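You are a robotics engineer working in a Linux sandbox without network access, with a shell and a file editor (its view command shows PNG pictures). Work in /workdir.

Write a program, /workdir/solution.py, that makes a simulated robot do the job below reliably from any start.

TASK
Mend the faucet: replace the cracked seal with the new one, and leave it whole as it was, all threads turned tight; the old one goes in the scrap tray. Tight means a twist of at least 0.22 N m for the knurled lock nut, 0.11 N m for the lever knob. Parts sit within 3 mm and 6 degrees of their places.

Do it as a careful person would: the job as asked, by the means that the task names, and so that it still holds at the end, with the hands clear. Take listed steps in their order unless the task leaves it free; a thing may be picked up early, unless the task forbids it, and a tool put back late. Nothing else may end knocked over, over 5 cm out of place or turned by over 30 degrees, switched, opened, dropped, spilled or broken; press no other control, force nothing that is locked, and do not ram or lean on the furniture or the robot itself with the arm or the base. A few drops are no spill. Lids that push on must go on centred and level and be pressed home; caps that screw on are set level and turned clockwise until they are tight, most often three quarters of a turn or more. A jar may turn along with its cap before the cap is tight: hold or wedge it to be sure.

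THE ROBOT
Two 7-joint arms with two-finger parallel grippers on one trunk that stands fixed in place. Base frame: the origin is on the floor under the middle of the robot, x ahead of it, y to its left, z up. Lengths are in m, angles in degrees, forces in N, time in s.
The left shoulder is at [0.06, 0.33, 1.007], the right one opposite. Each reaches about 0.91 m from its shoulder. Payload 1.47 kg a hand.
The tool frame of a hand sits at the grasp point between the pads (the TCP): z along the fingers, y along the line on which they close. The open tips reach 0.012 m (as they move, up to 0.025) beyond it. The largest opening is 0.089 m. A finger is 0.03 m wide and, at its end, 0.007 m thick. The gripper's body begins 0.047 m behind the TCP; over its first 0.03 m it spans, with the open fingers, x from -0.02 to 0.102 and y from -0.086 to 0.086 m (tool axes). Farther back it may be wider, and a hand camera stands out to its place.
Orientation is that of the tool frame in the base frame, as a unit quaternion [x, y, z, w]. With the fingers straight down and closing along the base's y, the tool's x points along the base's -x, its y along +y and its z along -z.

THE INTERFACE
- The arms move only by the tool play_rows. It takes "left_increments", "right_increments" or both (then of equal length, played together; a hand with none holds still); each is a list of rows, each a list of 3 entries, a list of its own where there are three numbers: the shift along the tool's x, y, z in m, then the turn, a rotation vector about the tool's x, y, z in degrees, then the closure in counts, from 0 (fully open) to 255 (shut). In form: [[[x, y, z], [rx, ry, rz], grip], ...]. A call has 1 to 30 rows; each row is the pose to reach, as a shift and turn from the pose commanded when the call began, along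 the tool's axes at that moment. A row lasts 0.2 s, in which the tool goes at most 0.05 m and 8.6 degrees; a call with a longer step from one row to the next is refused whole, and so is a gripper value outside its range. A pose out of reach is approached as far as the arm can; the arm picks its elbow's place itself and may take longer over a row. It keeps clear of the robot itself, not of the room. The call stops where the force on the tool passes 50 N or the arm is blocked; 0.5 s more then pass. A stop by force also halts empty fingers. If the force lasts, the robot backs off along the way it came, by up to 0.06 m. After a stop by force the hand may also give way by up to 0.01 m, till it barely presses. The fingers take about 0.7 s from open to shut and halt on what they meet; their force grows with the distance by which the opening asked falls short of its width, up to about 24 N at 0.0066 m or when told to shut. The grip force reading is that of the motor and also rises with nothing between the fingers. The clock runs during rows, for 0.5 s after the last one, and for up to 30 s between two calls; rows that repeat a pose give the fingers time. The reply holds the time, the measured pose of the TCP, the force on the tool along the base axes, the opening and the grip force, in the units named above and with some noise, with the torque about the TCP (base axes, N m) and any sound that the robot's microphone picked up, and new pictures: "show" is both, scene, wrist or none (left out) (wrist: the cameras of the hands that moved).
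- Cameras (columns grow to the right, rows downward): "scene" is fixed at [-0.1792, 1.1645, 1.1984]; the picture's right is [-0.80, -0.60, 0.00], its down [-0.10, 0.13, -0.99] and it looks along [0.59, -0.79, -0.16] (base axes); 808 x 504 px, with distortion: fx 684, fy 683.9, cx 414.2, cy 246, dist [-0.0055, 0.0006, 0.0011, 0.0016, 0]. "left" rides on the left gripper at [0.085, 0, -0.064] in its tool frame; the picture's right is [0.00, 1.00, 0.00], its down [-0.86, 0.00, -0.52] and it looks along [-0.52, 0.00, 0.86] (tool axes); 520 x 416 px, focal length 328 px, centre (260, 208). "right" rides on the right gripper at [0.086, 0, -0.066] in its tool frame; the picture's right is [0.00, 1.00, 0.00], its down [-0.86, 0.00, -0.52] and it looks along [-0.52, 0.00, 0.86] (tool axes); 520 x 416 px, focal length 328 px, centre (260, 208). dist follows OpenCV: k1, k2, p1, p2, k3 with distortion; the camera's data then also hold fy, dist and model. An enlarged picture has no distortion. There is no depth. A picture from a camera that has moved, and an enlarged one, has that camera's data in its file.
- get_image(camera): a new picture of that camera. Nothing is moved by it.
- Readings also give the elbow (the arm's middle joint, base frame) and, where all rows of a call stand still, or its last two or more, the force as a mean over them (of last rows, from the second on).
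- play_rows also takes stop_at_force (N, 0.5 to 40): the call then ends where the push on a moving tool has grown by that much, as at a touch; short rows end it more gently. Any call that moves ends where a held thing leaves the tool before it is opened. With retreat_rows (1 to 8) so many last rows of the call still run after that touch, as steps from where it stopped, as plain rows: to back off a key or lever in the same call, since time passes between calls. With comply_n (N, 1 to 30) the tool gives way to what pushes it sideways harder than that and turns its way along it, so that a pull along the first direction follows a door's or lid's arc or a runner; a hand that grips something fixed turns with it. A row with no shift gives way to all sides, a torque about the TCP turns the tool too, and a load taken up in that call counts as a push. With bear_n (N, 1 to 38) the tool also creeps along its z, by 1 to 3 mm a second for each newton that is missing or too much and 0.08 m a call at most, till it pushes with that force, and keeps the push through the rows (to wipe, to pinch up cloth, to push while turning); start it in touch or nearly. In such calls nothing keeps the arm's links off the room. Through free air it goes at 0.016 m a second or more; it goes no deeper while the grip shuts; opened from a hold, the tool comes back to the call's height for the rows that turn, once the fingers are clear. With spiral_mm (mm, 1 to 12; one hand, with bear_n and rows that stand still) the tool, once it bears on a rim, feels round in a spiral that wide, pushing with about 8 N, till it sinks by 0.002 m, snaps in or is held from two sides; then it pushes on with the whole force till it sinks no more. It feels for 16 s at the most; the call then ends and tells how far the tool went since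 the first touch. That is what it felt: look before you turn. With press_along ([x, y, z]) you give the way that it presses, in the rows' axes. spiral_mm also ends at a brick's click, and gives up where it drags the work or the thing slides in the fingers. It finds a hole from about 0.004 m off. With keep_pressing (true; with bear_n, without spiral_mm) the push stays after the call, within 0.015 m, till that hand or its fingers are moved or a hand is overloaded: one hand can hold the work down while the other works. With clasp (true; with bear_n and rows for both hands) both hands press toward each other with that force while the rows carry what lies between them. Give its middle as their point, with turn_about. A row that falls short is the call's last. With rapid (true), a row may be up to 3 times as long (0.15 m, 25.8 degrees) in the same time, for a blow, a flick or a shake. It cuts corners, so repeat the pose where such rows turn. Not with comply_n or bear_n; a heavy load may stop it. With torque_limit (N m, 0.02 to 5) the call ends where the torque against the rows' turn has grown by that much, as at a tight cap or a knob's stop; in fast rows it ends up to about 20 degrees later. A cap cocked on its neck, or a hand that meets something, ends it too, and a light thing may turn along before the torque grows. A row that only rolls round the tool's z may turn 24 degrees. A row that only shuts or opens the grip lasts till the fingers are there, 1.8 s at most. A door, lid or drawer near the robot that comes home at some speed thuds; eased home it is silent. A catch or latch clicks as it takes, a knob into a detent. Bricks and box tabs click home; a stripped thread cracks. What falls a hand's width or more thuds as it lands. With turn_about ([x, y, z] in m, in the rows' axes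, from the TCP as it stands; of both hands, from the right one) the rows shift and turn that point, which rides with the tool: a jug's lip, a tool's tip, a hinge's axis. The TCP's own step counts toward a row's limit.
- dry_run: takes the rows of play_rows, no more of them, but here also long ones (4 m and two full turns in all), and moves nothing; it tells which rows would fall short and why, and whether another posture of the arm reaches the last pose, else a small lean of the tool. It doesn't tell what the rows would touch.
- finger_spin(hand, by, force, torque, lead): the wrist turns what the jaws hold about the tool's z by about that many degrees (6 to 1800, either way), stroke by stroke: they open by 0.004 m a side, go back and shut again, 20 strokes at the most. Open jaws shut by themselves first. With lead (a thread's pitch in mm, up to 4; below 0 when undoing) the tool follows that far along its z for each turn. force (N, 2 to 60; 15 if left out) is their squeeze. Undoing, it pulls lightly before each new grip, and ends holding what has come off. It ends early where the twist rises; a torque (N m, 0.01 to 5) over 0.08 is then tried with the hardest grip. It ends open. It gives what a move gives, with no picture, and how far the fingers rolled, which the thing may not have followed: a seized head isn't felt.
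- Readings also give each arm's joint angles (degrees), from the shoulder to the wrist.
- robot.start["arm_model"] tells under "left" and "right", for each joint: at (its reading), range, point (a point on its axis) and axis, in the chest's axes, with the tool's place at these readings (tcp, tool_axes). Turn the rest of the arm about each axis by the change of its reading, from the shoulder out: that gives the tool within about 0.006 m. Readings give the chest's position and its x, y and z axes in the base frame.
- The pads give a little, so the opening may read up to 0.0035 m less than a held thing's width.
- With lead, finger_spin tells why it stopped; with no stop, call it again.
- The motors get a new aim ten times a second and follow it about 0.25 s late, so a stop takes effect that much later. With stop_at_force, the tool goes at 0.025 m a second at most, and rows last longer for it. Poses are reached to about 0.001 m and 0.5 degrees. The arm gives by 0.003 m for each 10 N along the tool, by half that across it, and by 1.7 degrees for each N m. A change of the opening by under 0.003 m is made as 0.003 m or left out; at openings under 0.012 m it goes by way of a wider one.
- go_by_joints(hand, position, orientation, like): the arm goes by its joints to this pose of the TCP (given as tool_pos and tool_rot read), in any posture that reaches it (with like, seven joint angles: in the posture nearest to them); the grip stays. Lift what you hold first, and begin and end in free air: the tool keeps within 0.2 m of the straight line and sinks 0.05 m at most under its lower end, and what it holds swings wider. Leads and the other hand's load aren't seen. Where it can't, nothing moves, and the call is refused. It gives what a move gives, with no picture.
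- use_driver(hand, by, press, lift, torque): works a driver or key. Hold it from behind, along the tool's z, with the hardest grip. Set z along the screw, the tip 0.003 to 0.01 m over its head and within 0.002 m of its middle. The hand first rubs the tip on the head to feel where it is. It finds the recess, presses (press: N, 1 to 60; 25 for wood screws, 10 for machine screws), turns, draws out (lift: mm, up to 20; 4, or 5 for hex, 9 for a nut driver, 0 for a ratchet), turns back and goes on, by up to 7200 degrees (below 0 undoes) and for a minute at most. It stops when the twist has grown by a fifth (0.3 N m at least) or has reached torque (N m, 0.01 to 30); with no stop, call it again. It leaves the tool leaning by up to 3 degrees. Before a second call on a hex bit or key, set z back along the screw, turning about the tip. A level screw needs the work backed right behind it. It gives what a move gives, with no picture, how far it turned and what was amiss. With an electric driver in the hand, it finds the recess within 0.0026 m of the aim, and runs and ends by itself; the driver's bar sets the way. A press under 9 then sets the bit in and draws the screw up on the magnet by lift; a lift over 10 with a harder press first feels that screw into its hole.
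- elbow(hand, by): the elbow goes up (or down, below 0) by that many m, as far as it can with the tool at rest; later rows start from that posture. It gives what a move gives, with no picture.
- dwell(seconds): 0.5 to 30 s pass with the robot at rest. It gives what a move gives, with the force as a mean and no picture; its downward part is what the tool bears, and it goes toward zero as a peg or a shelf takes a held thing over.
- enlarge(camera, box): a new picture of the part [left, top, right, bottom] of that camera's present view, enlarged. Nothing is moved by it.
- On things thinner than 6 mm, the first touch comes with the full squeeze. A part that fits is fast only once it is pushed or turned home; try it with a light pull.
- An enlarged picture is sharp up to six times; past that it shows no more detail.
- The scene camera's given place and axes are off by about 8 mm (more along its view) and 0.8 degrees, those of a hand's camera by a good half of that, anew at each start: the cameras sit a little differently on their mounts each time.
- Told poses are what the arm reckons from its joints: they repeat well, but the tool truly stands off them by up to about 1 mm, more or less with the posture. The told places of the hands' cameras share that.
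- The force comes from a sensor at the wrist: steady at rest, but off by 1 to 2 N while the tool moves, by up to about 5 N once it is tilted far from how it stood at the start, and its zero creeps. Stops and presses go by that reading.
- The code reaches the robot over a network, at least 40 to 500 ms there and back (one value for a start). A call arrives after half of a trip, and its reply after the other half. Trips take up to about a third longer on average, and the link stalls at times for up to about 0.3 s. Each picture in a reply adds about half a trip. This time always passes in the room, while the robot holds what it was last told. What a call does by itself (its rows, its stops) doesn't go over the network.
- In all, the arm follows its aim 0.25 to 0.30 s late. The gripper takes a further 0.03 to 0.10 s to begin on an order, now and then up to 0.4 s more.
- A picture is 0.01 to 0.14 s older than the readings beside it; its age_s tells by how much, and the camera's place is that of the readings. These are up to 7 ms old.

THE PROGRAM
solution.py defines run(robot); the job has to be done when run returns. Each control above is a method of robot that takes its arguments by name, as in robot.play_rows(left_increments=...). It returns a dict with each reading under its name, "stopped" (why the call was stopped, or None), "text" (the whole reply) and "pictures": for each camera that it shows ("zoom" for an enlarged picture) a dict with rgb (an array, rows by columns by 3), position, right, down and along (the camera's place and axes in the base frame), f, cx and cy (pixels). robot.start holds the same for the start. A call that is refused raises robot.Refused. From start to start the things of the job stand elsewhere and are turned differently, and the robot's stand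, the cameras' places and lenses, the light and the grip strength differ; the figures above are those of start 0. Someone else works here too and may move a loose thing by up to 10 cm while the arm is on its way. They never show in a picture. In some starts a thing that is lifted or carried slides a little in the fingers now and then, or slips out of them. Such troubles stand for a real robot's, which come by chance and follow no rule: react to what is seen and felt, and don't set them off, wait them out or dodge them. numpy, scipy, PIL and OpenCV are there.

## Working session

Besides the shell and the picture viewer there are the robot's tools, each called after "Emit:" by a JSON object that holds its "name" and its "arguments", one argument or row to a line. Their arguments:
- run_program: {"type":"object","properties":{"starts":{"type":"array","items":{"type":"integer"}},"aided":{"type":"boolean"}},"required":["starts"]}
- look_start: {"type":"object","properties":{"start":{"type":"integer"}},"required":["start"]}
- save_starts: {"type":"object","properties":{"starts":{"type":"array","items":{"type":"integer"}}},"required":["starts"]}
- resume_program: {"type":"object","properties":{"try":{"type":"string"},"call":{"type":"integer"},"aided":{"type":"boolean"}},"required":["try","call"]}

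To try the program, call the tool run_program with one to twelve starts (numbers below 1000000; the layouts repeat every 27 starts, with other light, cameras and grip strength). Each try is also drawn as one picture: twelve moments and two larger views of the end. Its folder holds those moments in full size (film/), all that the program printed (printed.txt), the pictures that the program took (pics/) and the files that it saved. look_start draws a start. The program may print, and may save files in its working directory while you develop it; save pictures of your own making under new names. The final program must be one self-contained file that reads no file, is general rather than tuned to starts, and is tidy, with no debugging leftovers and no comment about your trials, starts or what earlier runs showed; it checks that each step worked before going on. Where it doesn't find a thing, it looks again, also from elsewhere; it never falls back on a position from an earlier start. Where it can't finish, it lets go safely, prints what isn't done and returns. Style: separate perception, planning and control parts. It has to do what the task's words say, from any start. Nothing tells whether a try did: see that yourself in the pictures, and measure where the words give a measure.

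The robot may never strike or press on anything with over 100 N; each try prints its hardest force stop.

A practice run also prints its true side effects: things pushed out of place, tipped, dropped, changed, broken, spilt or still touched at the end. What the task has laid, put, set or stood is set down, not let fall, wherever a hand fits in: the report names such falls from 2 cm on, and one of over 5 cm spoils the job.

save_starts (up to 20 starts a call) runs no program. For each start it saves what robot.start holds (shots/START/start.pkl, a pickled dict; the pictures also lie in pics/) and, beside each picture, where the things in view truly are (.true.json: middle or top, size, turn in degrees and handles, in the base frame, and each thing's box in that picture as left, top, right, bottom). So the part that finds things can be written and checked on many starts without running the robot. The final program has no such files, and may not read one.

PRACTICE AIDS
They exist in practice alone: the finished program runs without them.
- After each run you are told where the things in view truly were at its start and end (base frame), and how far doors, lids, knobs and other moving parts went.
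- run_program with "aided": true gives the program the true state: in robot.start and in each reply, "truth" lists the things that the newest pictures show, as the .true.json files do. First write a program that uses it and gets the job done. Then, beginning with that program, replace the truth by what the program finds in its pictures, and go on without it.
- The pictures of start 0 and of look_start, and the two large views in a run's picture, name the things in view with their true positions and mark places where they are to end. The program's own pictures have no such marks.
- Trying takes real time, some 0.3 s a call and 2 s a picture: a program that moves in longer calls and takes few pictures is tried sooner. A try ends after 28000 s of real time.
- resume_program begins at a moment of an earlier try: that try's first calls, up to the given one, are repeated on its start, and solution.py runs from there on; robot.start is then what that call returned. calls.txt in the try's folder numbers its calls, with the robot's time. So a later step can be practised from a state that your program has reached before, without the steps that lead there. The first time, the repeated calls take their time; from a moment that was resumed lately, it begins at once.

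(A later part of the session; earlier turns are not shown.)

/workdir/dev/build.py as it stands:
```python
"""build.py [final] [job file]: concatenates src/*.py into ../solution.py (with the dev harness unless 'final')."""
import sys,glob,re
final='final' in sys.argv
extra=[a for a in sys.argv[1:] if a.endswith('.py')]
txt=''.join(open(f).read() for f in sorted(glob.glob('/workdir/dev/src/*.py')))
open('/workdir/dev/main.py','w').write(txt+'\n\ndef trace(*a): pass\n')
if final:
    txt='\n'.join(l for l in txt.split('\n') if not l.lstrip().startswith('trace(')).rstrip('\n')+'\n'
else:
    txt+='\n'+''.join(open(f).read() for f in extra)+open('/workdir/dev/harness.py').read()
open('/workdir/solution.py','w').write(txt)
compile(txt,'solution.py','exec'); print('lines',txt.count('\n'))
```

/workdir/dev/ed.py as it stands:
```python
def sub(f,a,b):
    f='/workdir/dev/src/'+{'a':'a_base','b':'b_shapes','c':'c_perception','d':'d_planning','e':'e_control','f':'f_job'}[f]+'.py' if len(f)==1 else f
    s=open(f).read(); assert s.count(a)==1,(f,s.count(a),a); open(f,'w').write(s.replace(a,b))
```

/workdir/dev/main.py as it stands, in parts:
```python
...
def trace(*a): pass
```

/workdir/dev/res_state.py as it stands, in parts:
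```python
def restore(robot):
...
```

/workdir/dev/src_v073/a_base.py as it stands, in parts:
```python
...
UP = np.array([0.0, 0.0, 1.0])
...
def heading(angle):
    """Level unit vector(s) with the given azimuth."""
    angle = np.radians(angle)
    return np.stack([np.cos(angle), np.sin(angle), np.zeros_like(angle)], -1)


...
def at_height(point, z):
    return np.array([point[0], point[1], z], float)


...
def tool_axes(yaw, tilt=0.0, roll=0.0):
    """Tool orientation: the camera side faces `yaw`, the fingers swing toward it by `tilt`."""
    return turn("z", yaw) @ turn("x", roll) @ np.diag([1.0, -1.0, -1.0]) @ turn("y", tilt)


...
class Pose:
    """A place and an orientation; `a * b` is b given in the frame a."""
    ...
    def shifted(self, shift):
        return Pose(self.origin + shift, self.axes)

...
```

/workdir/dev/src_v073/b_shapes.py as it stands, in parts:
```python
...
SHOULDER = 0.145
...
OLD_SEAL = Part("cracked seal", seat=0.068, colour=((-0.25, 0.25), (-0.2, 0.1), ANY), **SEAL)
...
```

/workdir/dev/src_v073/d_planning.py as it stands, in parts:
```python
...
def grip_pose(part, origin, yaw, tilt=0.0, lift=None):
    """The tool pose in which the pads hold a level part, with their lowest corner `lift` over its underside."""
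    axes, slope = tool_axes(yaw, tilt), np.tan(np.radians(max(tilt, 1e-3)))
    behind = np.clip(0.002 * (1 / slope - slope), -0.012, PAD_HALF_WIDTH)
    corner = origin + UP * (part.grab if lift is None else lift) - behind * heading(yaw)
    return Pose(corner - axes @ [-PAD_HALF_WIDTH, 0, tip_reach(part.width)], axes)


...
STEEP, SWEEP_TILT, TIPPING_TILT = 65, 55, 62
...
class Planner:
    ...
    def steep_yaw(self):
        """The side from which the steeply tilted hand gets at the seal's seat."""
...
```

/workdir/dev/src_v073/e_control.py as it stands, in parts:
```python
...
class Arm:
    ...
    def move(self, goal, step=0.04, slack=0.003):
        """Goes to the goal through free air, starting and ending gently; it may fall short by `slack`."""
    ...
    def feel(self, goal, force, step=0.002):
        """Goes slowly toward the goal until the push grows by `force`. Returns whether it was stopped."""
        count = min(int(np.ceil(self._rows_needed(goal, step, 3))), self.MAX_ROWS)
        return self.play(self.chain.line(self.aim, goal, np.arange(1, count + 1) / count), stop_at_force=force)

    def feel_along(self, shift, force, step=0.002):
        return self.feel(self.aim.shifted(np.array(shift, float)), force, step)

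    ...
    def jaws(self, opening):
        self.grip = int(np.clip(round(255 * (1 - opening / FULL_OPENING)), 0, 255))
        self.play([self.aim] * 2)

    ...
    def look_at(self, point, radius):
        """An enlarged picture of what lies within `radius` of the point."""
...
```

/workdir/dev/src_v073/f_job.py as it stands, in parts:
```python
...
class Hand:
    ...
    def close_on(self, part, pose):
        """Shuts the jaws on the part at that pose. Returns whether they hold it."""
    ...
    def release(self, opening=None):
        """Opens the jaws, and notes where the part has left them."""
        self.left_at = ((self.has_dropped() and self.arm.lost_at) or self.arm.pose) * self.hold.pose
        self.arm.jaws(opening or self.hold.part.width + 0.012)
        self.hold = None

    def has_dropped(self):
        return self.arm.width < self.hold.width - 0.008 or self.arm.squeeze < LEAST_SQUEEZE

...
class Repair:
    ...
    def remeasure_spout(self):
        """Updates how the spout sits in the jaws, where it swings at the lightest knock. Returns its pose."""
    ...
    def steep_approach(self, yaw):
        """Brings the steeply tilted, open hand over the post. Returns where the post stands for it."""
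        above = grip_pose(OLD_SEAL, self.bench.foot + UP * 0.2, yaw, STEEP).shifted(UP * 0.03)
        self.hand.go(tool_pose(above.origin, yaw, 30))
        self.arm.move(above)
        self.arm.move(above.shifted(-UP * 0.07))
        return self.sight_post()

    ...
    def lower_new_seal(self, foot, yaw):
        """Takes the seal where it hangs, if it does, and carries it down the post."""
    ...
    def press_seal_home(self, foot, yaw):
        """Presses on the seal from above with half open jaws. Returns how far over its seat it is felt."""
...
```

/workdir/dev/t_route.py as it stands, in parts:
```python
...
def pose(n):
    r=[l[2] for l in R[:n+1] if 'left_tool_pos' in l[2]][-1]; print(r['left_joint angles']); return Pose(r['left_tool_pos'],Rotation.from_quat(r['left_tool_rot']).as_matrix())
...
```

```bash
cd /workdir/dev && sed -n 1,140p src/e_control.py; sed -n 100,213p src/b_shapes.py
```

```text
# =============================================================================
# Control
# =============================================================================

class Arm:
    """One arm. It keeps track of the commanded pose, so that goals can be given in the base frame."""

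    MAX_ROWS = 30

    def __init__(self, robot, side):
        self.robot, self.side = robot, side
        start = robot.start
        chest = Pose(start["chest position"], np.array(start["chest axes"]).T)
        self.chain = Chain(start["arm_model"][side], chest)
        self.grip, self.lost_at = 0, None
        self._read(start)
        self._resync()
        self.camera = HandCamera(start["pictures"][side], self.pose)

    def _read(self, reply):
        def get(name):
            return reply[f"{self.side}_{name}"]
        self.pose = Pose(get("tool_pos"), Rotation.from_quat(get("tool_rot")).as_matrix())
        self.force, self.torque = np.array(get("force")), np.array(get("torque"))
        self.width, self.squeeze = get("gripper_width"), get("finger_force")
        self.joints = np.array(get("joint angles"))
        self.stop_reason = reply["stopped"] or ""
        if "left the tool" in self.stop_reason:
            self.lost_at = self.pose
        return reply

    def _resync(self):
        self.aim, self.doubt = self.pose, 1.0

    def _blend(self, distance):
        """Corrects the tracked command by the reading; `doubt` is its variance in units of the reading's."""
        self.doubt += 0.02 + (distance / 0.1) ** 2
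        gain = self.doubt / (self.doubt + 1)
        miss = np.r_[self.pose.origin - self.aim.origin,
                     Rotation.from_matrix(self.pose.axes @ self.aim.axes.T).as_rotvec(degrees=True)]
        if np.linalg.norm(miss[:3]) > 0.002 or np.linalg.norm(miss[3:]) > 1.5:
            self._resync()
        else:
            self.aim, self.doubt = self.aim.nudged(gain * miss), gain

    def play(self, path, free=False, **options):
        """Plays poses as rows. Returns whether the move was stopped. `free`: no touch is expected."""
        for first in range(0, len(path), self.MAX_ROWS):
            chunk, home = path[first:first + self.MAX_ROWS], self.aim.inverse()
            rows = [[step.origin.tolist(), Rotation.from_matrix(step.axes).as_rotvec(degrees=True).tolist(), self.grip]
                    for step in (home * pose for pose in chunk)]
            self._read(self.robot.play_rows(**{f"{self.side}_increments": rows}, **options))
            if self.stop_reason:
                self._resync()
                return True
            distance, self.aim = np.linalg.norm(rows[-1][0]), chunk[-1]
            if free and np.linalg.norm(self.force) < 6:
                self._blend(distance)
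        return False

    def _rows_needed(self, goal, step, turn_step):
        angles = np.abs(self.chain.unwound(goal) - self.chain.unwound(self.aim))
        return max(np.linalg.norm(goal.origin - self.aim.origin) / step, np.linalg.norm(angles) / turn_step, 1)

    def move(self, goal, step=0.04, slack=0.003):
        """Goes to the goal through free air, starting and ending gently; it may fall short by `slack`."""
        for _ in range(8):
            if self._rows_needed(goal, 3e-4, 0.25) <= 1:
                return
            count = int(np.ceil(1.5 * self._rows_needed(goal, step, 8))) + 1
            part = min(1.0, 0.97 * self.MAX_ROWS / count) if count > self.MAX_ROWS else 1.0
            count = min(count, self.MAX_ROWS)
            ramp = np.arange(1, count + 1) / count
            stopped = self.play(self.chain.line(self.aim, goal, part * ramp ** 2 * (3 - 2 * ramp)), free=True)
            if stopped and "left the tool" not in self.stop_reason:
                raise Failure(f"the arm was stopped on its way ({self.stop_reason})")
        if self._rows_needed(goal, slack, 700 * slack) > 1:
            raise Failure("the arm does not reach its goal")

    def feel(self, goal, force, step=0.002):
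        """Goes slowly toward the goal until the push grows by `force`. Returns whether it was stopped."""
        count = min(int(np.ceil(self._rows_needed(goal, step, 3))), self.MAX_ROWS)
        return self.play(self.chain.line(self.aim, goal, np.arange(1, count + 1) / count), stop_at_force=force)

    def feel_along(self, shift, force, step=0.002):
        return self.feel(self.aim.shifted(np.array(shift, float)), force, step)

    def slide_to(self, origin):
        """Goes straight to the place without turning."""
        count = int(span(origin, self.aim.origin) / 0.03) + 3
        self.play([self.aim.shifted((origin - self.aim.origin) * i / count) for i in range(1, count + 1)], free=True)

    def rise_to(self, z):
        if self.aim.origin[2] < z - 0.002:
            self.move(Pose(at_height(self.aim.origin, z), self.aim.axes), slack=0.02)

    def roll(self, angle, rise=0.0, step=15, **options):
        """Rolls about the tool's z (clockwise from above when it points down) while it rises."""
        count = int(np.ceil(abs(angle) / step))
        return self.play([Pose(self.aim.origin + UP * rise * i / count, self.aim.axes @ turn("z", angle * i / count))
                          for i in range(1, count + 1)], **options)

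    def jaws(self, opening):
        self.grip = int(np.clip(round(255 * (1 - opening / FULL_OPENING)), 0, 255))
        self.play([self.aim] * 2)

    def rest(self, seconds=0.5):
        self._read(self.robot.dwell(seconds=seconds))

    def swing_to(self, goal):
        """Goes to the goal by its joints, ending in the elbow-up posture."""
        joints, _ = self.chain.solve([goal])
        self._read(self.robot.go_by_joints(hand=self.side, position=goal.origin.tolist(), like=joints[0].tolist(),
                                           orientation=Rotation.from_matrix(goal.axes).as_quat().tolist()))
        self._resync()

    def lift_elbow(self):
        """Brings back the elbow-up posture where the arm has drifted from it."""
        if abs(self.joints[2]) > 40:
            trace('elbow', self.joints)
            self._read(self.robot.elbow(hand=self.side, by=0.3))
            self._blend(0.05)

    def spin(self, angle, lead, torque):
        """Screws on what the jaws hold. Returns how far the fingers rolled."""
        reply = self._read(self.robot.finger_spin(hand=self.side, by=angle, lead=lead * 1000, torque=torque))
        self._resync()
        return abs(reply["fingers rolled"])

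    def look(self):
        return self.camera.view(self.robot.get_image(camera=self.side)["pictures"][self.side], self.width)

    def look_at(self, point, radius):
        """An enlarged picture of what lies within `radius` of the point."""
        box = self.camera.box_around(self.pose, point, radius)
        if box is None:
            return self.look()
        return self.camera.view(self.robot.enlarge(camera=self.side, box=box)["pictures"]["zoom"], self.width)


def tube_between(near, far):
    return 1000 * tube_point(near / 1000), 1000 * tube_point(far / 1000), 9.9


def spout_shape(lower_rims=1):
    """The spout with the top seal on its hub. The bore's lower rim, which tells its lean, can count more than once."""
    rims = [(25.7, 57.6), (19.6, 57.6), (19.6, 50.5)] + [(19.6, 0)] * lower_rims
    return Shape(ring_section(19.5, 25.5, 57.6), rims, tube=tube_between(28, 160))


DOT = Shape(rims=[(5.85, 0)])
TUBE = Shape(tube=tube_between(45, 160))
HANDLE_EDGES = [((24, side * 7.8, 12), (80, side * 7.8, 20)) for side in (-1, 1)] + [((81.5, -7, 20), (81.5, 7, 20))]
HANDLE = Shape(lines=HANDLE_EDGES)
POST = Shape([(0, 68), (18.75, 68), (18.75, 142), (17.4, 145), (16.2, 145), (16.2, 156), (15.2, 158), (12.6, 158),
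              (12.6, 171), (5.5, 172), (5.5, 192), (3, 192), (3, 201), (0, 202)],
             rims=[(12.6, 171), (15.2, 158), (16.2, 156), (18.75, 142), (2.8, 200.5)])
PEG = Shape([(0, 12), (19.1, 12), (19.1, 65.5), (16, 69), (0, 69)], rims=[(16, 69), (19.2, 65.5)],
            lines=square_lines(35, 35, 12))
FAUCET = Shape(lines=square_lines(75, 55, 55) + [np.add(edge, (0, 0, 172)) for edge in HANDLE_EDGES]
               + [np.add(edge, (-150, 95, 0)) for edge in square_lines(35, 35, 12)])
LOAD = Shape(ring_section(0, 34, 34))  # encloses any of the small parts
TRAY = Shape(lines=square_lines(55, 55, 28) + square_lines(51, 51, 28))

DOT_LEVEL = 0.2136
POST_TOP = 0.2025
SHOULDER = 0.145
SLAB_TOP = 0.055
TRAY_FLOOR, TRAY_RIM = 0.003, 0.028
PEG_FOOT, PEG_TOP = 0.012, 0.069
PEG_FROM_FAUCET = np.array([-0.150, 0.095, 0.0])
ANY = (-9, 9)


@dataclass(frozen=True, eq=False)
class Part:
    """A part of the faucet. Its frame lies in the middle of its underside.

    `seat`: the height of that point over the table when the part is in place; `width`: what the jaws read on it;
    `swatch`: (radius, height) of a circle on it that shows its colour; `colour`: the ranges of its warmth,
    greenness and brightness there, relative to the table; `grab`: how far over its underside the fingertips end;
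    `catch`: how far over its seat it meets the step of the post that guides it;
    `pitch` and `twist`: of its thread, and the twist that counts as tight; `handle`: which way along x it has one;
    `sides`: the hand's yaws from which it can be gripped, the plain one first (none: it is round);
    `hook`: how far over the peg the middle of a fallen part is swept to turn it over.
    """
    name: str
    shape: Shape
    seat: float
    width: float
    swatch: tuple
    colour: tuple
    grab: float = 0.0015
    catch: float = 0.0
    pitch: float = 0.0
    twist: float = 0.0
    rubber: bool = False
    handle: int = 0
    sides: tuple = ()
    hook: float = 0.0


CHROME = ((-1.2, 0), ANY, ANY)
KNOB = Part("lever knob",
            Shape([(0, 0), (12.2, 0), (12.2, 9), (13.3, 12), (13.3, 17), (8.75, 21.1), (0, 21.1)],
                  rims=[(5.85, 21.4), (8.75, 21.1), (13.3, 17)]),
            seat=0.1925, width=0.027, swatch=(0.003, 0.021), colour=(ANY, (-9, -0.2), ANY),
            grab=0.004, pitch=0.001, twist=0.11)
LEVER_HUB = Shape([(0, 0), (19.7, 0), (19.9, 17), (16.9, 20.6), (0, 20.6)],
                  rims=[(16.9, 20.6), (19.9, 17), (19.7, 0)])
LEVER = Part("faucet lever",
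             Shape(LEVER_HUB.section * 1000, LEVER_HUB.rims * 1000, HANDLE_EDGES + square_lines(5.3, 5.3, 20.5)),
             seat=0.172, width=0.039, swatch=(0.012, 0.0205), colour=CHROME, grab=0.003, catch=0.018,
             handle=1, sides=(0, 180, 30, -30, 150, -150))
DOME = Part("dome cover",
            Shape([(12.95, 0), (24.9, 0), (24.9, 5), (24, 8.8), (22, 11.5), (18, 13.6), (12.95, 14)],
                  rims=[(12.95, 14), (24.9, 0)]),
            seat=0.158, width=0.048, swatch=(0.018, 0.0135), colour=CHROME, catch=0.012)
NUT = Part("knurled lock nut", Shape(ring_section(17, 25.4, 13.2), rims=[(17, 13.2), (25.35, 13.2), (25.6, 0)]),
           seat=0.145, width=0.050, swatch=(0.021, 0.013), colour=((0.15, 9), (-0.1, 9), ANY), pitch=0.0015, twist=0.22)
GLIDE = Part("glide ring", Shape(ring_section(19.3, 26.5, 9), rims=[(19.3, 9), (26.8, 9), (26.5, 0)]),
             seat=0.136, width=0.053, swatch=(0.023, 0.009), colour=((-0.9, -0.1), ANY, (-0.5, 9)), catch=0.007)
SEAL = dict(shape=seal_shape(), width=0.051, swatch=(0.0225, 0.009), grab=0.001, rubber=True)
TOP_SEAL = Part("blue top seal", seat=0.127, colour=((-9, -0.7), ANY, ANY), **SEAL)
OLD_SEAL = Part("cracked seal", seat=0.068, colour=((-0.25, 0.25), (-0.2, 0.1), ANY), **SEAL)
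NEW_SEAL = Part("new seal", seat=0.068, colour=((-0.9, 0.2), ANY, (-9, -0.6)), **SEAL)
SPOUT = Part("swivel spout", spout_shape(), seat=0.077, width=0.020, swatch=(0.0227, 0.059), colour=TOP_SEAL.colour,
             sides=(180,))
FREE_SPOUT = spout_shape(lower_rims=2)


def fallen(part, axes, underside=Shape(), **changes):
    """The part as it lies in another attitude, with the further edges of its underside."""
    rims, lines = np.vstack([part.shape.rims, underside.rims]), np.vstack([part.shape.lines, underside.lines])
    shape = Turned(Shape(part.shape.section * 1000, rims * 1000, lines * 1000), axes)
    return replace(part, name="fallen " + part.name, shape=shape, swatch=(part.swatch[0], shape.height - 0.002),
                   colour=CHROME if part is KNOB else part.colour, **changes)


OVER = turn("y", 180)
KNOB_UNDERSIDE = Shape(rims=[(12.2, 0), (12.2, 9), (13.3, 11.3)])
KNOB_FLANK = Shape(rims=KNOB_UNDERSIDE.rims * 1000,
                   lines=[[radius * heading(angle) + UP * height for radius, height in band]
                          for angle in range(0, 360, 12)
                          for band in (((12.2, 1), (12.2, 8)), ((13.3, 12), (13.3, 16.5)), ((13, 17.3), (9, 20.9)))])
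FALLEN = {KNOB: [fallen(KNOB, OVER, KNOB_UNDERSIDE),
                 fallen(KNOB, turn("y", 83), KNOB_FLANK, grab=0.006, sides=(0, 180))],
          DOME: [fallen(DOME, OVER, Shape(rims=[(14.2, 0), (12.9, 1.6)]), hook=0.0075)],
          NUT: [fallen(NUT, OVER, Shape(rims=[(18.2, 0), (17, 1.4)]), hook=0.0075)],
          LEVER: [fallen(LEVER, OVER, Shape(lines=square_lines(5.3, 5.3, 0)), handle=-1, hook=0.035)]}

SOFT_GRIP = 0.038  # the opening that carries a seal without folding it
```

```bash
cd /workdir/dev && cat mkres.py; cat harness.py; ls *.py | tr '\n' ' '; grep -n "STEEP" src/d_planning.py src/a_base.py src/b_shapes.py | head
```

```text
"""mkres.py run call: writes res_state.py (state of that run at the last step boundary <= call) for resume experiments"""
import sys,pickle,base64,glob,zlib
d=glob.glob(f'/workdir/runs/{sys.argv[1]}')[0]; call=int(sys.argv[2]); S=pickle.load(open(d+'/log.pkl','rb'))
start=S['log'][0][2]
if 'arm_model' not in start: raise SystemExit('resumed run')
start={k:v for k,v in start.items() if k!='truth'}
k=max(k for k in S['extra'] if k<=call); state=pickle.loads(S['extra'][k])
grip=[l[1]['left_increments'][-1][2] for l in S['log'][:call+1] if 'left_increments' in l[1]][-1]
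blob=base64.b64encode(zlib.compress(pickle.dumps((start,state,grip)))).decode()
open('res_state.py','w').write('''
def restore(robot):
    import pickle,base64,zlib,types
    start,d,grip=pickle.loads(zlib.decompress(base64.b64decode(%r)))
    for p in start['pictures'].values(): p['rgb']=np.zeros((416,520,3),np.uint8)
    arm=Arm(types.SimpleNamespace(start=start),d['side']); arm.robot=robot; arm.grip=grip
    arm.camera.mount=Pose(*d['mount']); arm.camera.wood=d['wood']
    arm.rest(); arm._resync()
    PARTS={p.name:p for p in (KNOB,LEVER,DOME,NUT,GLIDE,TOP_SEAL,OLD_SEAL,NEW_SEAL,SPOUT)}
    b=Bench(d['foot'],TableMap(d['foot']),*d['yaws'],d['peg'],d['tray'] and Pose(*d['tray']),{PARTS[k]:Pose(*v) for k,v in d['places'].items()})
    b.table.bare=d['bare']; b.table._update()
    idle=Arm(types.SimpleNamespace(start=start),"right"); idle.robot=robot; idle.camera.wood=d["wood"]; idle.rest(); idle._resync()
    repair=Repair(arm,idle,b); steps=repair.steps()
    return repair,steps[[s[0] for s in steps].index(d['step']):]
def play_steps(steps):
    for name,step,*arguments in steps:
        trace('=====',name); step(*arguments)
'''%blob)
print(d,'step',state['step'],'from call',k,'grip',grip)

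# ---------------- dev harness ----------------
import pickle as _pickle, traceback as _tb, time as _time
np.set_printoptions(precision=4,suppress=True,linewidth=200,legacy='1.25')
_S={'n':0,'t':0,'seen':{},'log':[],'extra':{}}
def _fmt(x):
    if isinstance(x,Pose): return f'<{x.origin.round(4)} yaw {x.yaw:.1f} lean {x.lean:.1f}>'
    if isinstance(x,(float,np.floating)): return f'{x:.4g}'
    return str(x)
_F=open('trace.txt','w',buffering=1)
def _p(*a): print(*a,file=_F)
def _save():
    b,a=_R[0].bench,_R[0].arm
    _S['extra'][_S['n']]=_pickle.dumps(dict(step=_S['step'],side=a.side,grip=a.grip,mount=(a.camera.mount.origin,a.camera.mount.axes),wood=a.camera.wood,foot=b.foot,bare=b.table.bare,
        yaws=(b.yaw,b.lever_yaw,b.spout_yaw),peg=b.peg,tray=b.tray and (b.tray.origin,b.tray.axes),places={k.name:(v.origin,v.axes) for k,v in b.places.items()}))
    _pickle.dump(_S,open('log.pkl','wb'))
_R=[]; _steps=Repair.steps
def _st(s): _R[:]=[s]; return _steps(s)
Repair.steps=_st
def trace(*a):
    if a[0] is None: return
    if a[0]=='=====': _S['step']=a[1]; _save()
    _p(f"[{_S['n']} {_S['t']:.0f}s]",*[_fmt(x) for x in a])
class _Rec:
    def __init__(s,r): s._r=r; s.start=r.start; s.Refused=r.Refused; s._note('start',{},r.start)
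    def _note(s,name,k,r):
        _S['t']=r.get('t',_S['t'])
        _S['log'].append((name,k,{a:({c:{x:y for x,y in p.items() if x!='rgb'} for c,p in b.items()} if a=='pictures' else b) for a,b in r.items() if a!='text' or name=='finger_spin'}))
        for t in r.get('truth') or []:
            if t['name']=='scrap tray' and 'top' in t or not any(w in t['name'] for w in ('seal','spout','glide','dome','lever','nut','tray','leaflet')): continue
            v=np.array([*t.get('centre',t.get('top')),t.get('yaw',0)/1000*(t['name'] in('swivel spout','faucet lever')),t.get('tilt',0)/1000]); o=_S['seen'].get(t['name'])
            if r.get('pictures') and (o is None or np.abs(v-o).max()>.0005):
                _S['seen'][t['name']]=v; _p(f"      TRUE {t['name']} {v[:3]} yaw {t.get('yaw')} tilt {t.get('tilt')}")
        if r.get('stopped') and 'changed by as much' not in r['stopped'] and 'touch' not in r['stopped']: _p(f"      STOP[{_S['n']}] {r['stopped'][:150]}")
        if 'heard' in r.get('text',''): _p('      SOUND',[l for l in r['text'].split('\n') if 'heard' in l])
    def __getattr__(s,name):
        f=getattr(s._r,name)
        def call(**k):
            r=f(**k); _S['n']+=1; s._note(name,k,r); return r
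        return call
_run=run
def run(robot):
    t0=_time.time()
    try: _run(_Rec(robot))
    except Exception: print(_tb.format_exc()[-700:]); _p(_tb.format_exc())
    _pickle.dump(_S,open('log.pkl','wb')); print('calls',_S['n'],'pics',sum(bool(l[2].get('pictures')) for l in _S['log']),'sim',_S['t'],'real',round(_time.time()-t0),'cpu',round(_time.process_time()))
build.py e1.py e2.py e3.py e4.py e5.py e6.py ed.py exp.py exp1.py exp2.py exp3.py exp4.py exp_float.py exp_under.py harness.py job_collect.py k1.py kin.py lastpics.py lib.py main.py mkres.py mont.py off.py peg.py res_state.py side.py solution_054.py t1.py t_2010.py t_a.py t_bare.py t_bare2.py t_bare3.py t_body.py t_cal.py t_cal2.py t_calls.py t_col.py t_col2.py t_err.py t_f.py t_far.py t_free.py t_g.py t_h.py t_i.py t_j.py t_k.py t_kin.py t_land.py t_lay.py t_lean.py t_lean2.py t_lean3.py t_lean4.py t_lean5.py t_light.py t_link.py t_link2.py t_log.py t_map.py t_mc.py t_mc2.py t_mc3.py t_moved.py t_mv.py t_nook.py t_nook2.py t_nut.py t_ot.py t_park2.py t_park3.py t_park_data.py t_peg.py t_plan.py t_reach.py t_relay.py t_rim.py t_route.py t_side.py t_slab.py t_slips.py t_slope.py t_smoke.py t_sur.py t_sweep.py t_tray.py t_u2.py t_unc.py t_under.py t_wood.py t_x.py src/d_planning.py:197:STEEP, SWEEP_TILT, TIPPING_TILT = 65, 55, 62
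src/d_planning.py:269:                   for i, yaw in enumerate(yaws) for tilt in (0, 8, 16, 25, 35, 45, 55, STEEP)]
src/d_planning.py:360:        poses = [grip_pose(OLD_SEAL, seat, yaw, STEEP) for yaw in yaws]
```

```bash
cd /workdir/runs && sed -n 333,347p 073_start3011/calls.txt | cut -c1-260; ls 073_start3011 073_start3011/film
```

```text
333 659.4 s play_rows
334 661.8 s play_rows
335 663.4 s play_rows
336 663.6 s enlarge
337 665.3 s play_rows
338 668.1 s play_rows
339 670.0 s play_rows
340 674.2 s play_rows
341 676.5 s play_rows
342 678.9 s play_rows
343 680.3 s play_rows
344 682.8 s play_rows
345 684.4 s play_rows
346 685.7 s play_rows
347 687.5 s play_rows
073_start3011:
calls.txt
film
film.png
log.pkl
pics
printed.txt
solution.py
trace.txt

073_start3011/film:
00_0s.png
01_82s.png
02_137s.png
03_271s.png
04_527s.png
05_807s.png
06_994s.png
07_1358s.png
08_1880s.png
09_2433s.png
10_2697s.png
11_3123s.png
```

```bash
cd /workdir/dev && cat > p74.py <<'EOF'
from ed import sub
sub('f','''            z = (arm.pose * hand.hold.pose).origin[2]
            trace('enter spout', z - entry, offset * 1000, arm.force)
            if z < entry - 0.006 or hand.has_dropped():
                return
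''','''            z = (arm.pose * hand.hold.pose).origin[2]
            trace('enter spout', z - entry, offset * 1000, arm.force)
            if hand.has_dropped() or (z < entry - 0.008 and (z := self.remeasure_spout().origin[2]) < entry - 0.005):
                trace('entered', z - entry)
                return
''')
EOF
PYTHONPATH=. python3 p74.py; python3 mkres.py 073_start3011 323
cat res_state.py > exp_cock.py; cat >> exp_cock.py <<'EOF'

def run(robot):
    repair, steps = restore(robot)
    self = repair; arm, hand = repair.arm, repair.hand
    yaw = self.planner.steep_yaw(); forward = heading(yaw)
    arm.jaws(0.062)
    foot = self.steep_approach(yaw)
    seat = Pose(foot + UP * OLD_SEAL.seat)
    grasp = grip_pose(OLD_SEAL, seat.origin, yaw, STEEP, lift=-0.002)
    for k,(sf, df, sign) in enumerate([(2.5,2,-1),(4,2,-1),(2.5,4,-1),(2.5,2,1),(1.5,1.5,-1)]*3):
        arm.move(Pose(at_height(grasp.origin, max(arm.aim.origin[2], grasp.origin[2]+0.02)), grasp.axes))
        arm.move(grasp.shifted(UP * 0.02))
        arm.feel(grasp, 4, 0.002)
        if not hand.close_on(OLD_SEAL, seat):
            trace('no seal'); break
        arm.feel_along(UP * 0.081, 10, 0.005)
        arm.feel_along(sign*forward * 0.007, sf, 0.001); a = arm.pose.origin
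        arm.feel_along(-UP * 0.012, df, 0.001); b = arm.pose.origin
        arm.look_at(foot + UP * 0.145, 0.04)
        hand.release(0.062)
        arm.look_at(foot + UP * 0.145, 0.04)
        cocked, axes = foot + sign*0.0015 * forward + UP * (SHOULDER - 0.003), tool_axes(yaw, 42)
        arm.feel(Pose(cocked - axes @ [0.003, 0, 0.003], axes), 8, 0.004)
        arm.look_at(foot + UP * 0.145, 0.04)
        ok = hand.close_on(OLD_SEAL, Pose(cocked))
        trace('VARIANT', sf, df, sign, ok, a, b)
        if ok: hand.release(0.062); self.lower_new_seal(foot, yaw); self.press_seal_home(foot, yaw)
        else: arm.jaws(0.062)
EOF
python3 build.py exp_cock.py
```

```text
/workdir/runs/073_start3011 step put the cracked seal in the scrap tray from call 323 grip 126
lines 2507
```

Emit:
{"name": "resume_program", "arguments": {
  "try": "073_start3011",
  "call": 323,
  "aided": true
}}

```text
start 3011: the program ran to its end; ended at 1677 s after 585 calls; force stops 0; side effects: none; picture: runs/074_start3011/film.png
truly, at the start (base frame, m): new seal middle [0.485, 0.059, 0.744], turned 28.0 degrees; swivel spout middle [0.641, 0.138, 0.868], turned -70.0 degrees; blue top seal middle [0.67, 0.06, 0.871], turned -90.0 degrees; glide ring middle [0.67, 0.06, 0.88], turned -90.0 degrees; dome cover middle [0.67, 0.06, 0.905], turned -90.0 degrees; faucet lever middle [0.67, 0.029, 0.923], turned -90.0 degrees; knurled lock nut middle [0.67, 0.06, 0.891], turned -90.0 degrees; lever knob middle [0.67, 0.06, 0.943], turned -90.0 degrees; cracked seal middle [0.67, 0.06, 0.812], turned -90.0 degrees; scrap tray top [0.542, -0.115, 0.743], turned 76.0 degrees
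truly, at the end (base frame, m): new seal middle [0.485, 0.059, 0.744], turned 28.0 degrees; swivel spout middle [0.749, 0.293, 0.801], turned -79.0 degrees; blue top seal middle [0.765, 0.211, 0.807], turned -100.0 degrees; glide ring middle [0.629, 0.372, 0.744], turned -76.0 degrees; dome cover middle [0.566, 0.323, 0.747], turned -81.0 degrees; faucet lever middle [0.709, 0.307, 0.751], turned -2.0 degrees; knurled lock nut middle [0.502, 0.244, 0.746], turned 154.0 degrees; lever knob middle [0.502, 0.164, 0.75], turned 174.0 degrees; cracked seal middle [0.67, 0.06, 0.812], turned -80.0 degrees; scrap tray top [0.542, -0.115, 0.743], turned 76.0 degrees; scrap tray middle [0.542, -0.115, 0.754], turned 76.0 degrees; faucet leaflet middle [0.916, -0.084, 0.873], turned -96.0 degrees; leg socket middle [0.51, -0.447, 0.762], turned 0.0 degrees; leg socket middle [0.612, -0.365, 0.762], turned 0.0 degrees; cabinet floor panel middle [0.605, -0.672, 0.749], turned -90.0 degrees; leg socket middle [0.51, -0.365, 0.762], turned 0.0 degrees
calls 585 pics 47 sim 1676.8 real 976 cpu 4
```

```bash
cd /workdir/runs && grep -E "VARIANT|TRUE cracked|no seal" 074_start3011/trace.txt | cut -c1-150; ls 074_start3011/pics | grep png | head -8
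```

```text
      TRUE cracked seal [0.67  0.06  0.812] yaw -89.0 tilt 0
      TRUE cracked seal [0.668 0.059 0.888] yaw -89.0 tilt 2
      TRUE cracked seal [0.669 0.059 0.882] yaw -86.0 tilt 17
[23 681s] VARIANT 2.5 2 -1 True [0.6578 0.0525 0.9101] [0.6587 0.0528 0.9044]
      TRUE cracked seal [0.667 0.059 0.889] yaw -82.0 tilt 0
      TRUE cracked seal [0.669 0.06  0.881] yaw -80.0 tilt 17
[66 756s] VARIANT 4 2 -1 True [0.6572 0.0536 0.9103] [0.658  0.054  0.9058]
      TRUE cracked seal [0.668 0.059 0.888] yaw -80.0 tilt 0
      TRUE cracked seal [0.669 0.06  0.881] yaw -79.0 tilt 18
[106 829s] VARIANT 2.5 4 -1 True [0.6574 0.0527 0.91  ] [0.6582 0.0533 0.9056]
      TRUE cracked seal [0.672 0.062 0.89 ] yaw -79.0 tilt 2
      TRUE cracked seal [0.67  0.06  0.818] yaw -78.0 tilt 10
[156 918s] VARIANT 2.5 2 1 False [0.6625 0.056  0.9101] [0.6621 0.0557 0.9065]
      TRUE cracked seal [0.668 0.059 0.891] yaw -78.0 tilt 8
      TRUE cracked seal [0.67  0.061 0.812] yaw -90.0 tilt 0
[172 946s] VARIANT 1.5 1.5 -1 False [0.658  0.0531 0.9103] [0.6588 0.0536 0.9043]
      TRUE cracked seal [0.668 0.06  0.889] yaw -90.0 tilt 1
      TRUE cracked seal [0.669 0.06  0.882] yaw -90.0 tilt 16
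[188 972s] VARIANT 2.5 2 -1 True [0.6577 0.0533 0.9104] [0.6585 0.0538 0.905 ]
      TRUE cracked seal [0.668 0.058 0.889] yaw -86.0 tilt 0
      TRUE cracked seal [0.669 0.059 0.882] yaw -83.0 tilt 18
[240 1062s] VARIANT 4 2 -1 True [0.6583 0.0525 0.9104] [0.6585 0.0527 0.9059]
      TRUE cracked seal [0.668 0.059 0.888] yaw -79.0 tilt 0
      TRUE cracked seal [0.669 0.06  0.88 ] yaw -79.0 tilt 17
[281 1134s] VARIANT 2.5 4 -1 True [0.6567 0.0524 0.9105] [0.6572 0.0528 0.9047]
      TRUE cracked seal [0.673 0.062 0.889] yaw -80.0 tilt 0
      TRUE cracked seal [0.669 0.06  0.812] yaw -82.0 tilt 0
[324 1207s] VARIANT 2.5 2 1 False [0.6638 0.0564 0.9104] [0.6635 0.0561 0.9056]
      TRUE cracked seal [0.667 0.059 0.889] yaw -82.0 tilt 0
      TRUE cracked seal [0.669 0.059 0.881] yaw -81.0 tilt 18
[339 1232s] VARIANT 1.5 1.5 -1 True [0.6579 0.0536 0.9099] [0.6581 0.0536 0.9061]
      TRUE cracked seal [0.668 0.059 0.888] yaw -80.0 tilt 0
      TRUE cracked seal [0.669 0.06  0.881] yaw -80.0 tilt 18
[385 1314s] VARIANT 2.5 2 -1 True [0.6574 0.0528 0.9103] [0.6581 0.0533 0.9057]
      TRUE cracked seal [0.667 0.059 0.889] yaw -79.0 tilt 0
      TRUE cracked seal [0.669 0.06  0.881] yaw -81.0 tilt 18
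[436 1405s] VARIANT 4 2 -1 True [0.6573 0.053  0.9103] [0.6575 0.053  0.9058]
      TRUE cracked seal [0.668 0.059 0.888] yaw -80.0 tilt 0
      TRUE cracked seal [0.669 0.059 0.881] yaw -78.0 tilt 19
[479 1485s] VARIANT 2.5 4 -1 True [0.6579 0.0527 0.9103] [0.6586 0.0535 0.9046]
      TRUE cracked seal [0.673 0.061 0.889] yaw -80.0 tilt 0
      TRUE cracked seal [0.671 0.06  0.881] yaw -77.0 tilt 18
[527 1568s] VARIANT 2.5 2 1 True [0.6641 0.0566 0.9106] [0.664  0.0561 0.9062]
      TRUE cracked seal [0.668 0.059 0.888] yaw -78.0 tilt 0
      TRUE cracked seal [0.669 0.06  0.881] yaw -79.0 tilt 19
[557 1622s] VARIANT 1.5 1.5 -1 True [0.6575 0.0537 0.9101] [0.6585 0.0537 0.9053]
371_zoom.png
383_zoom.png
390_zoom.png
392_zoom.png
394_zoom.png
435_zoom.png
437_zoom.png
439_zoom.png
```

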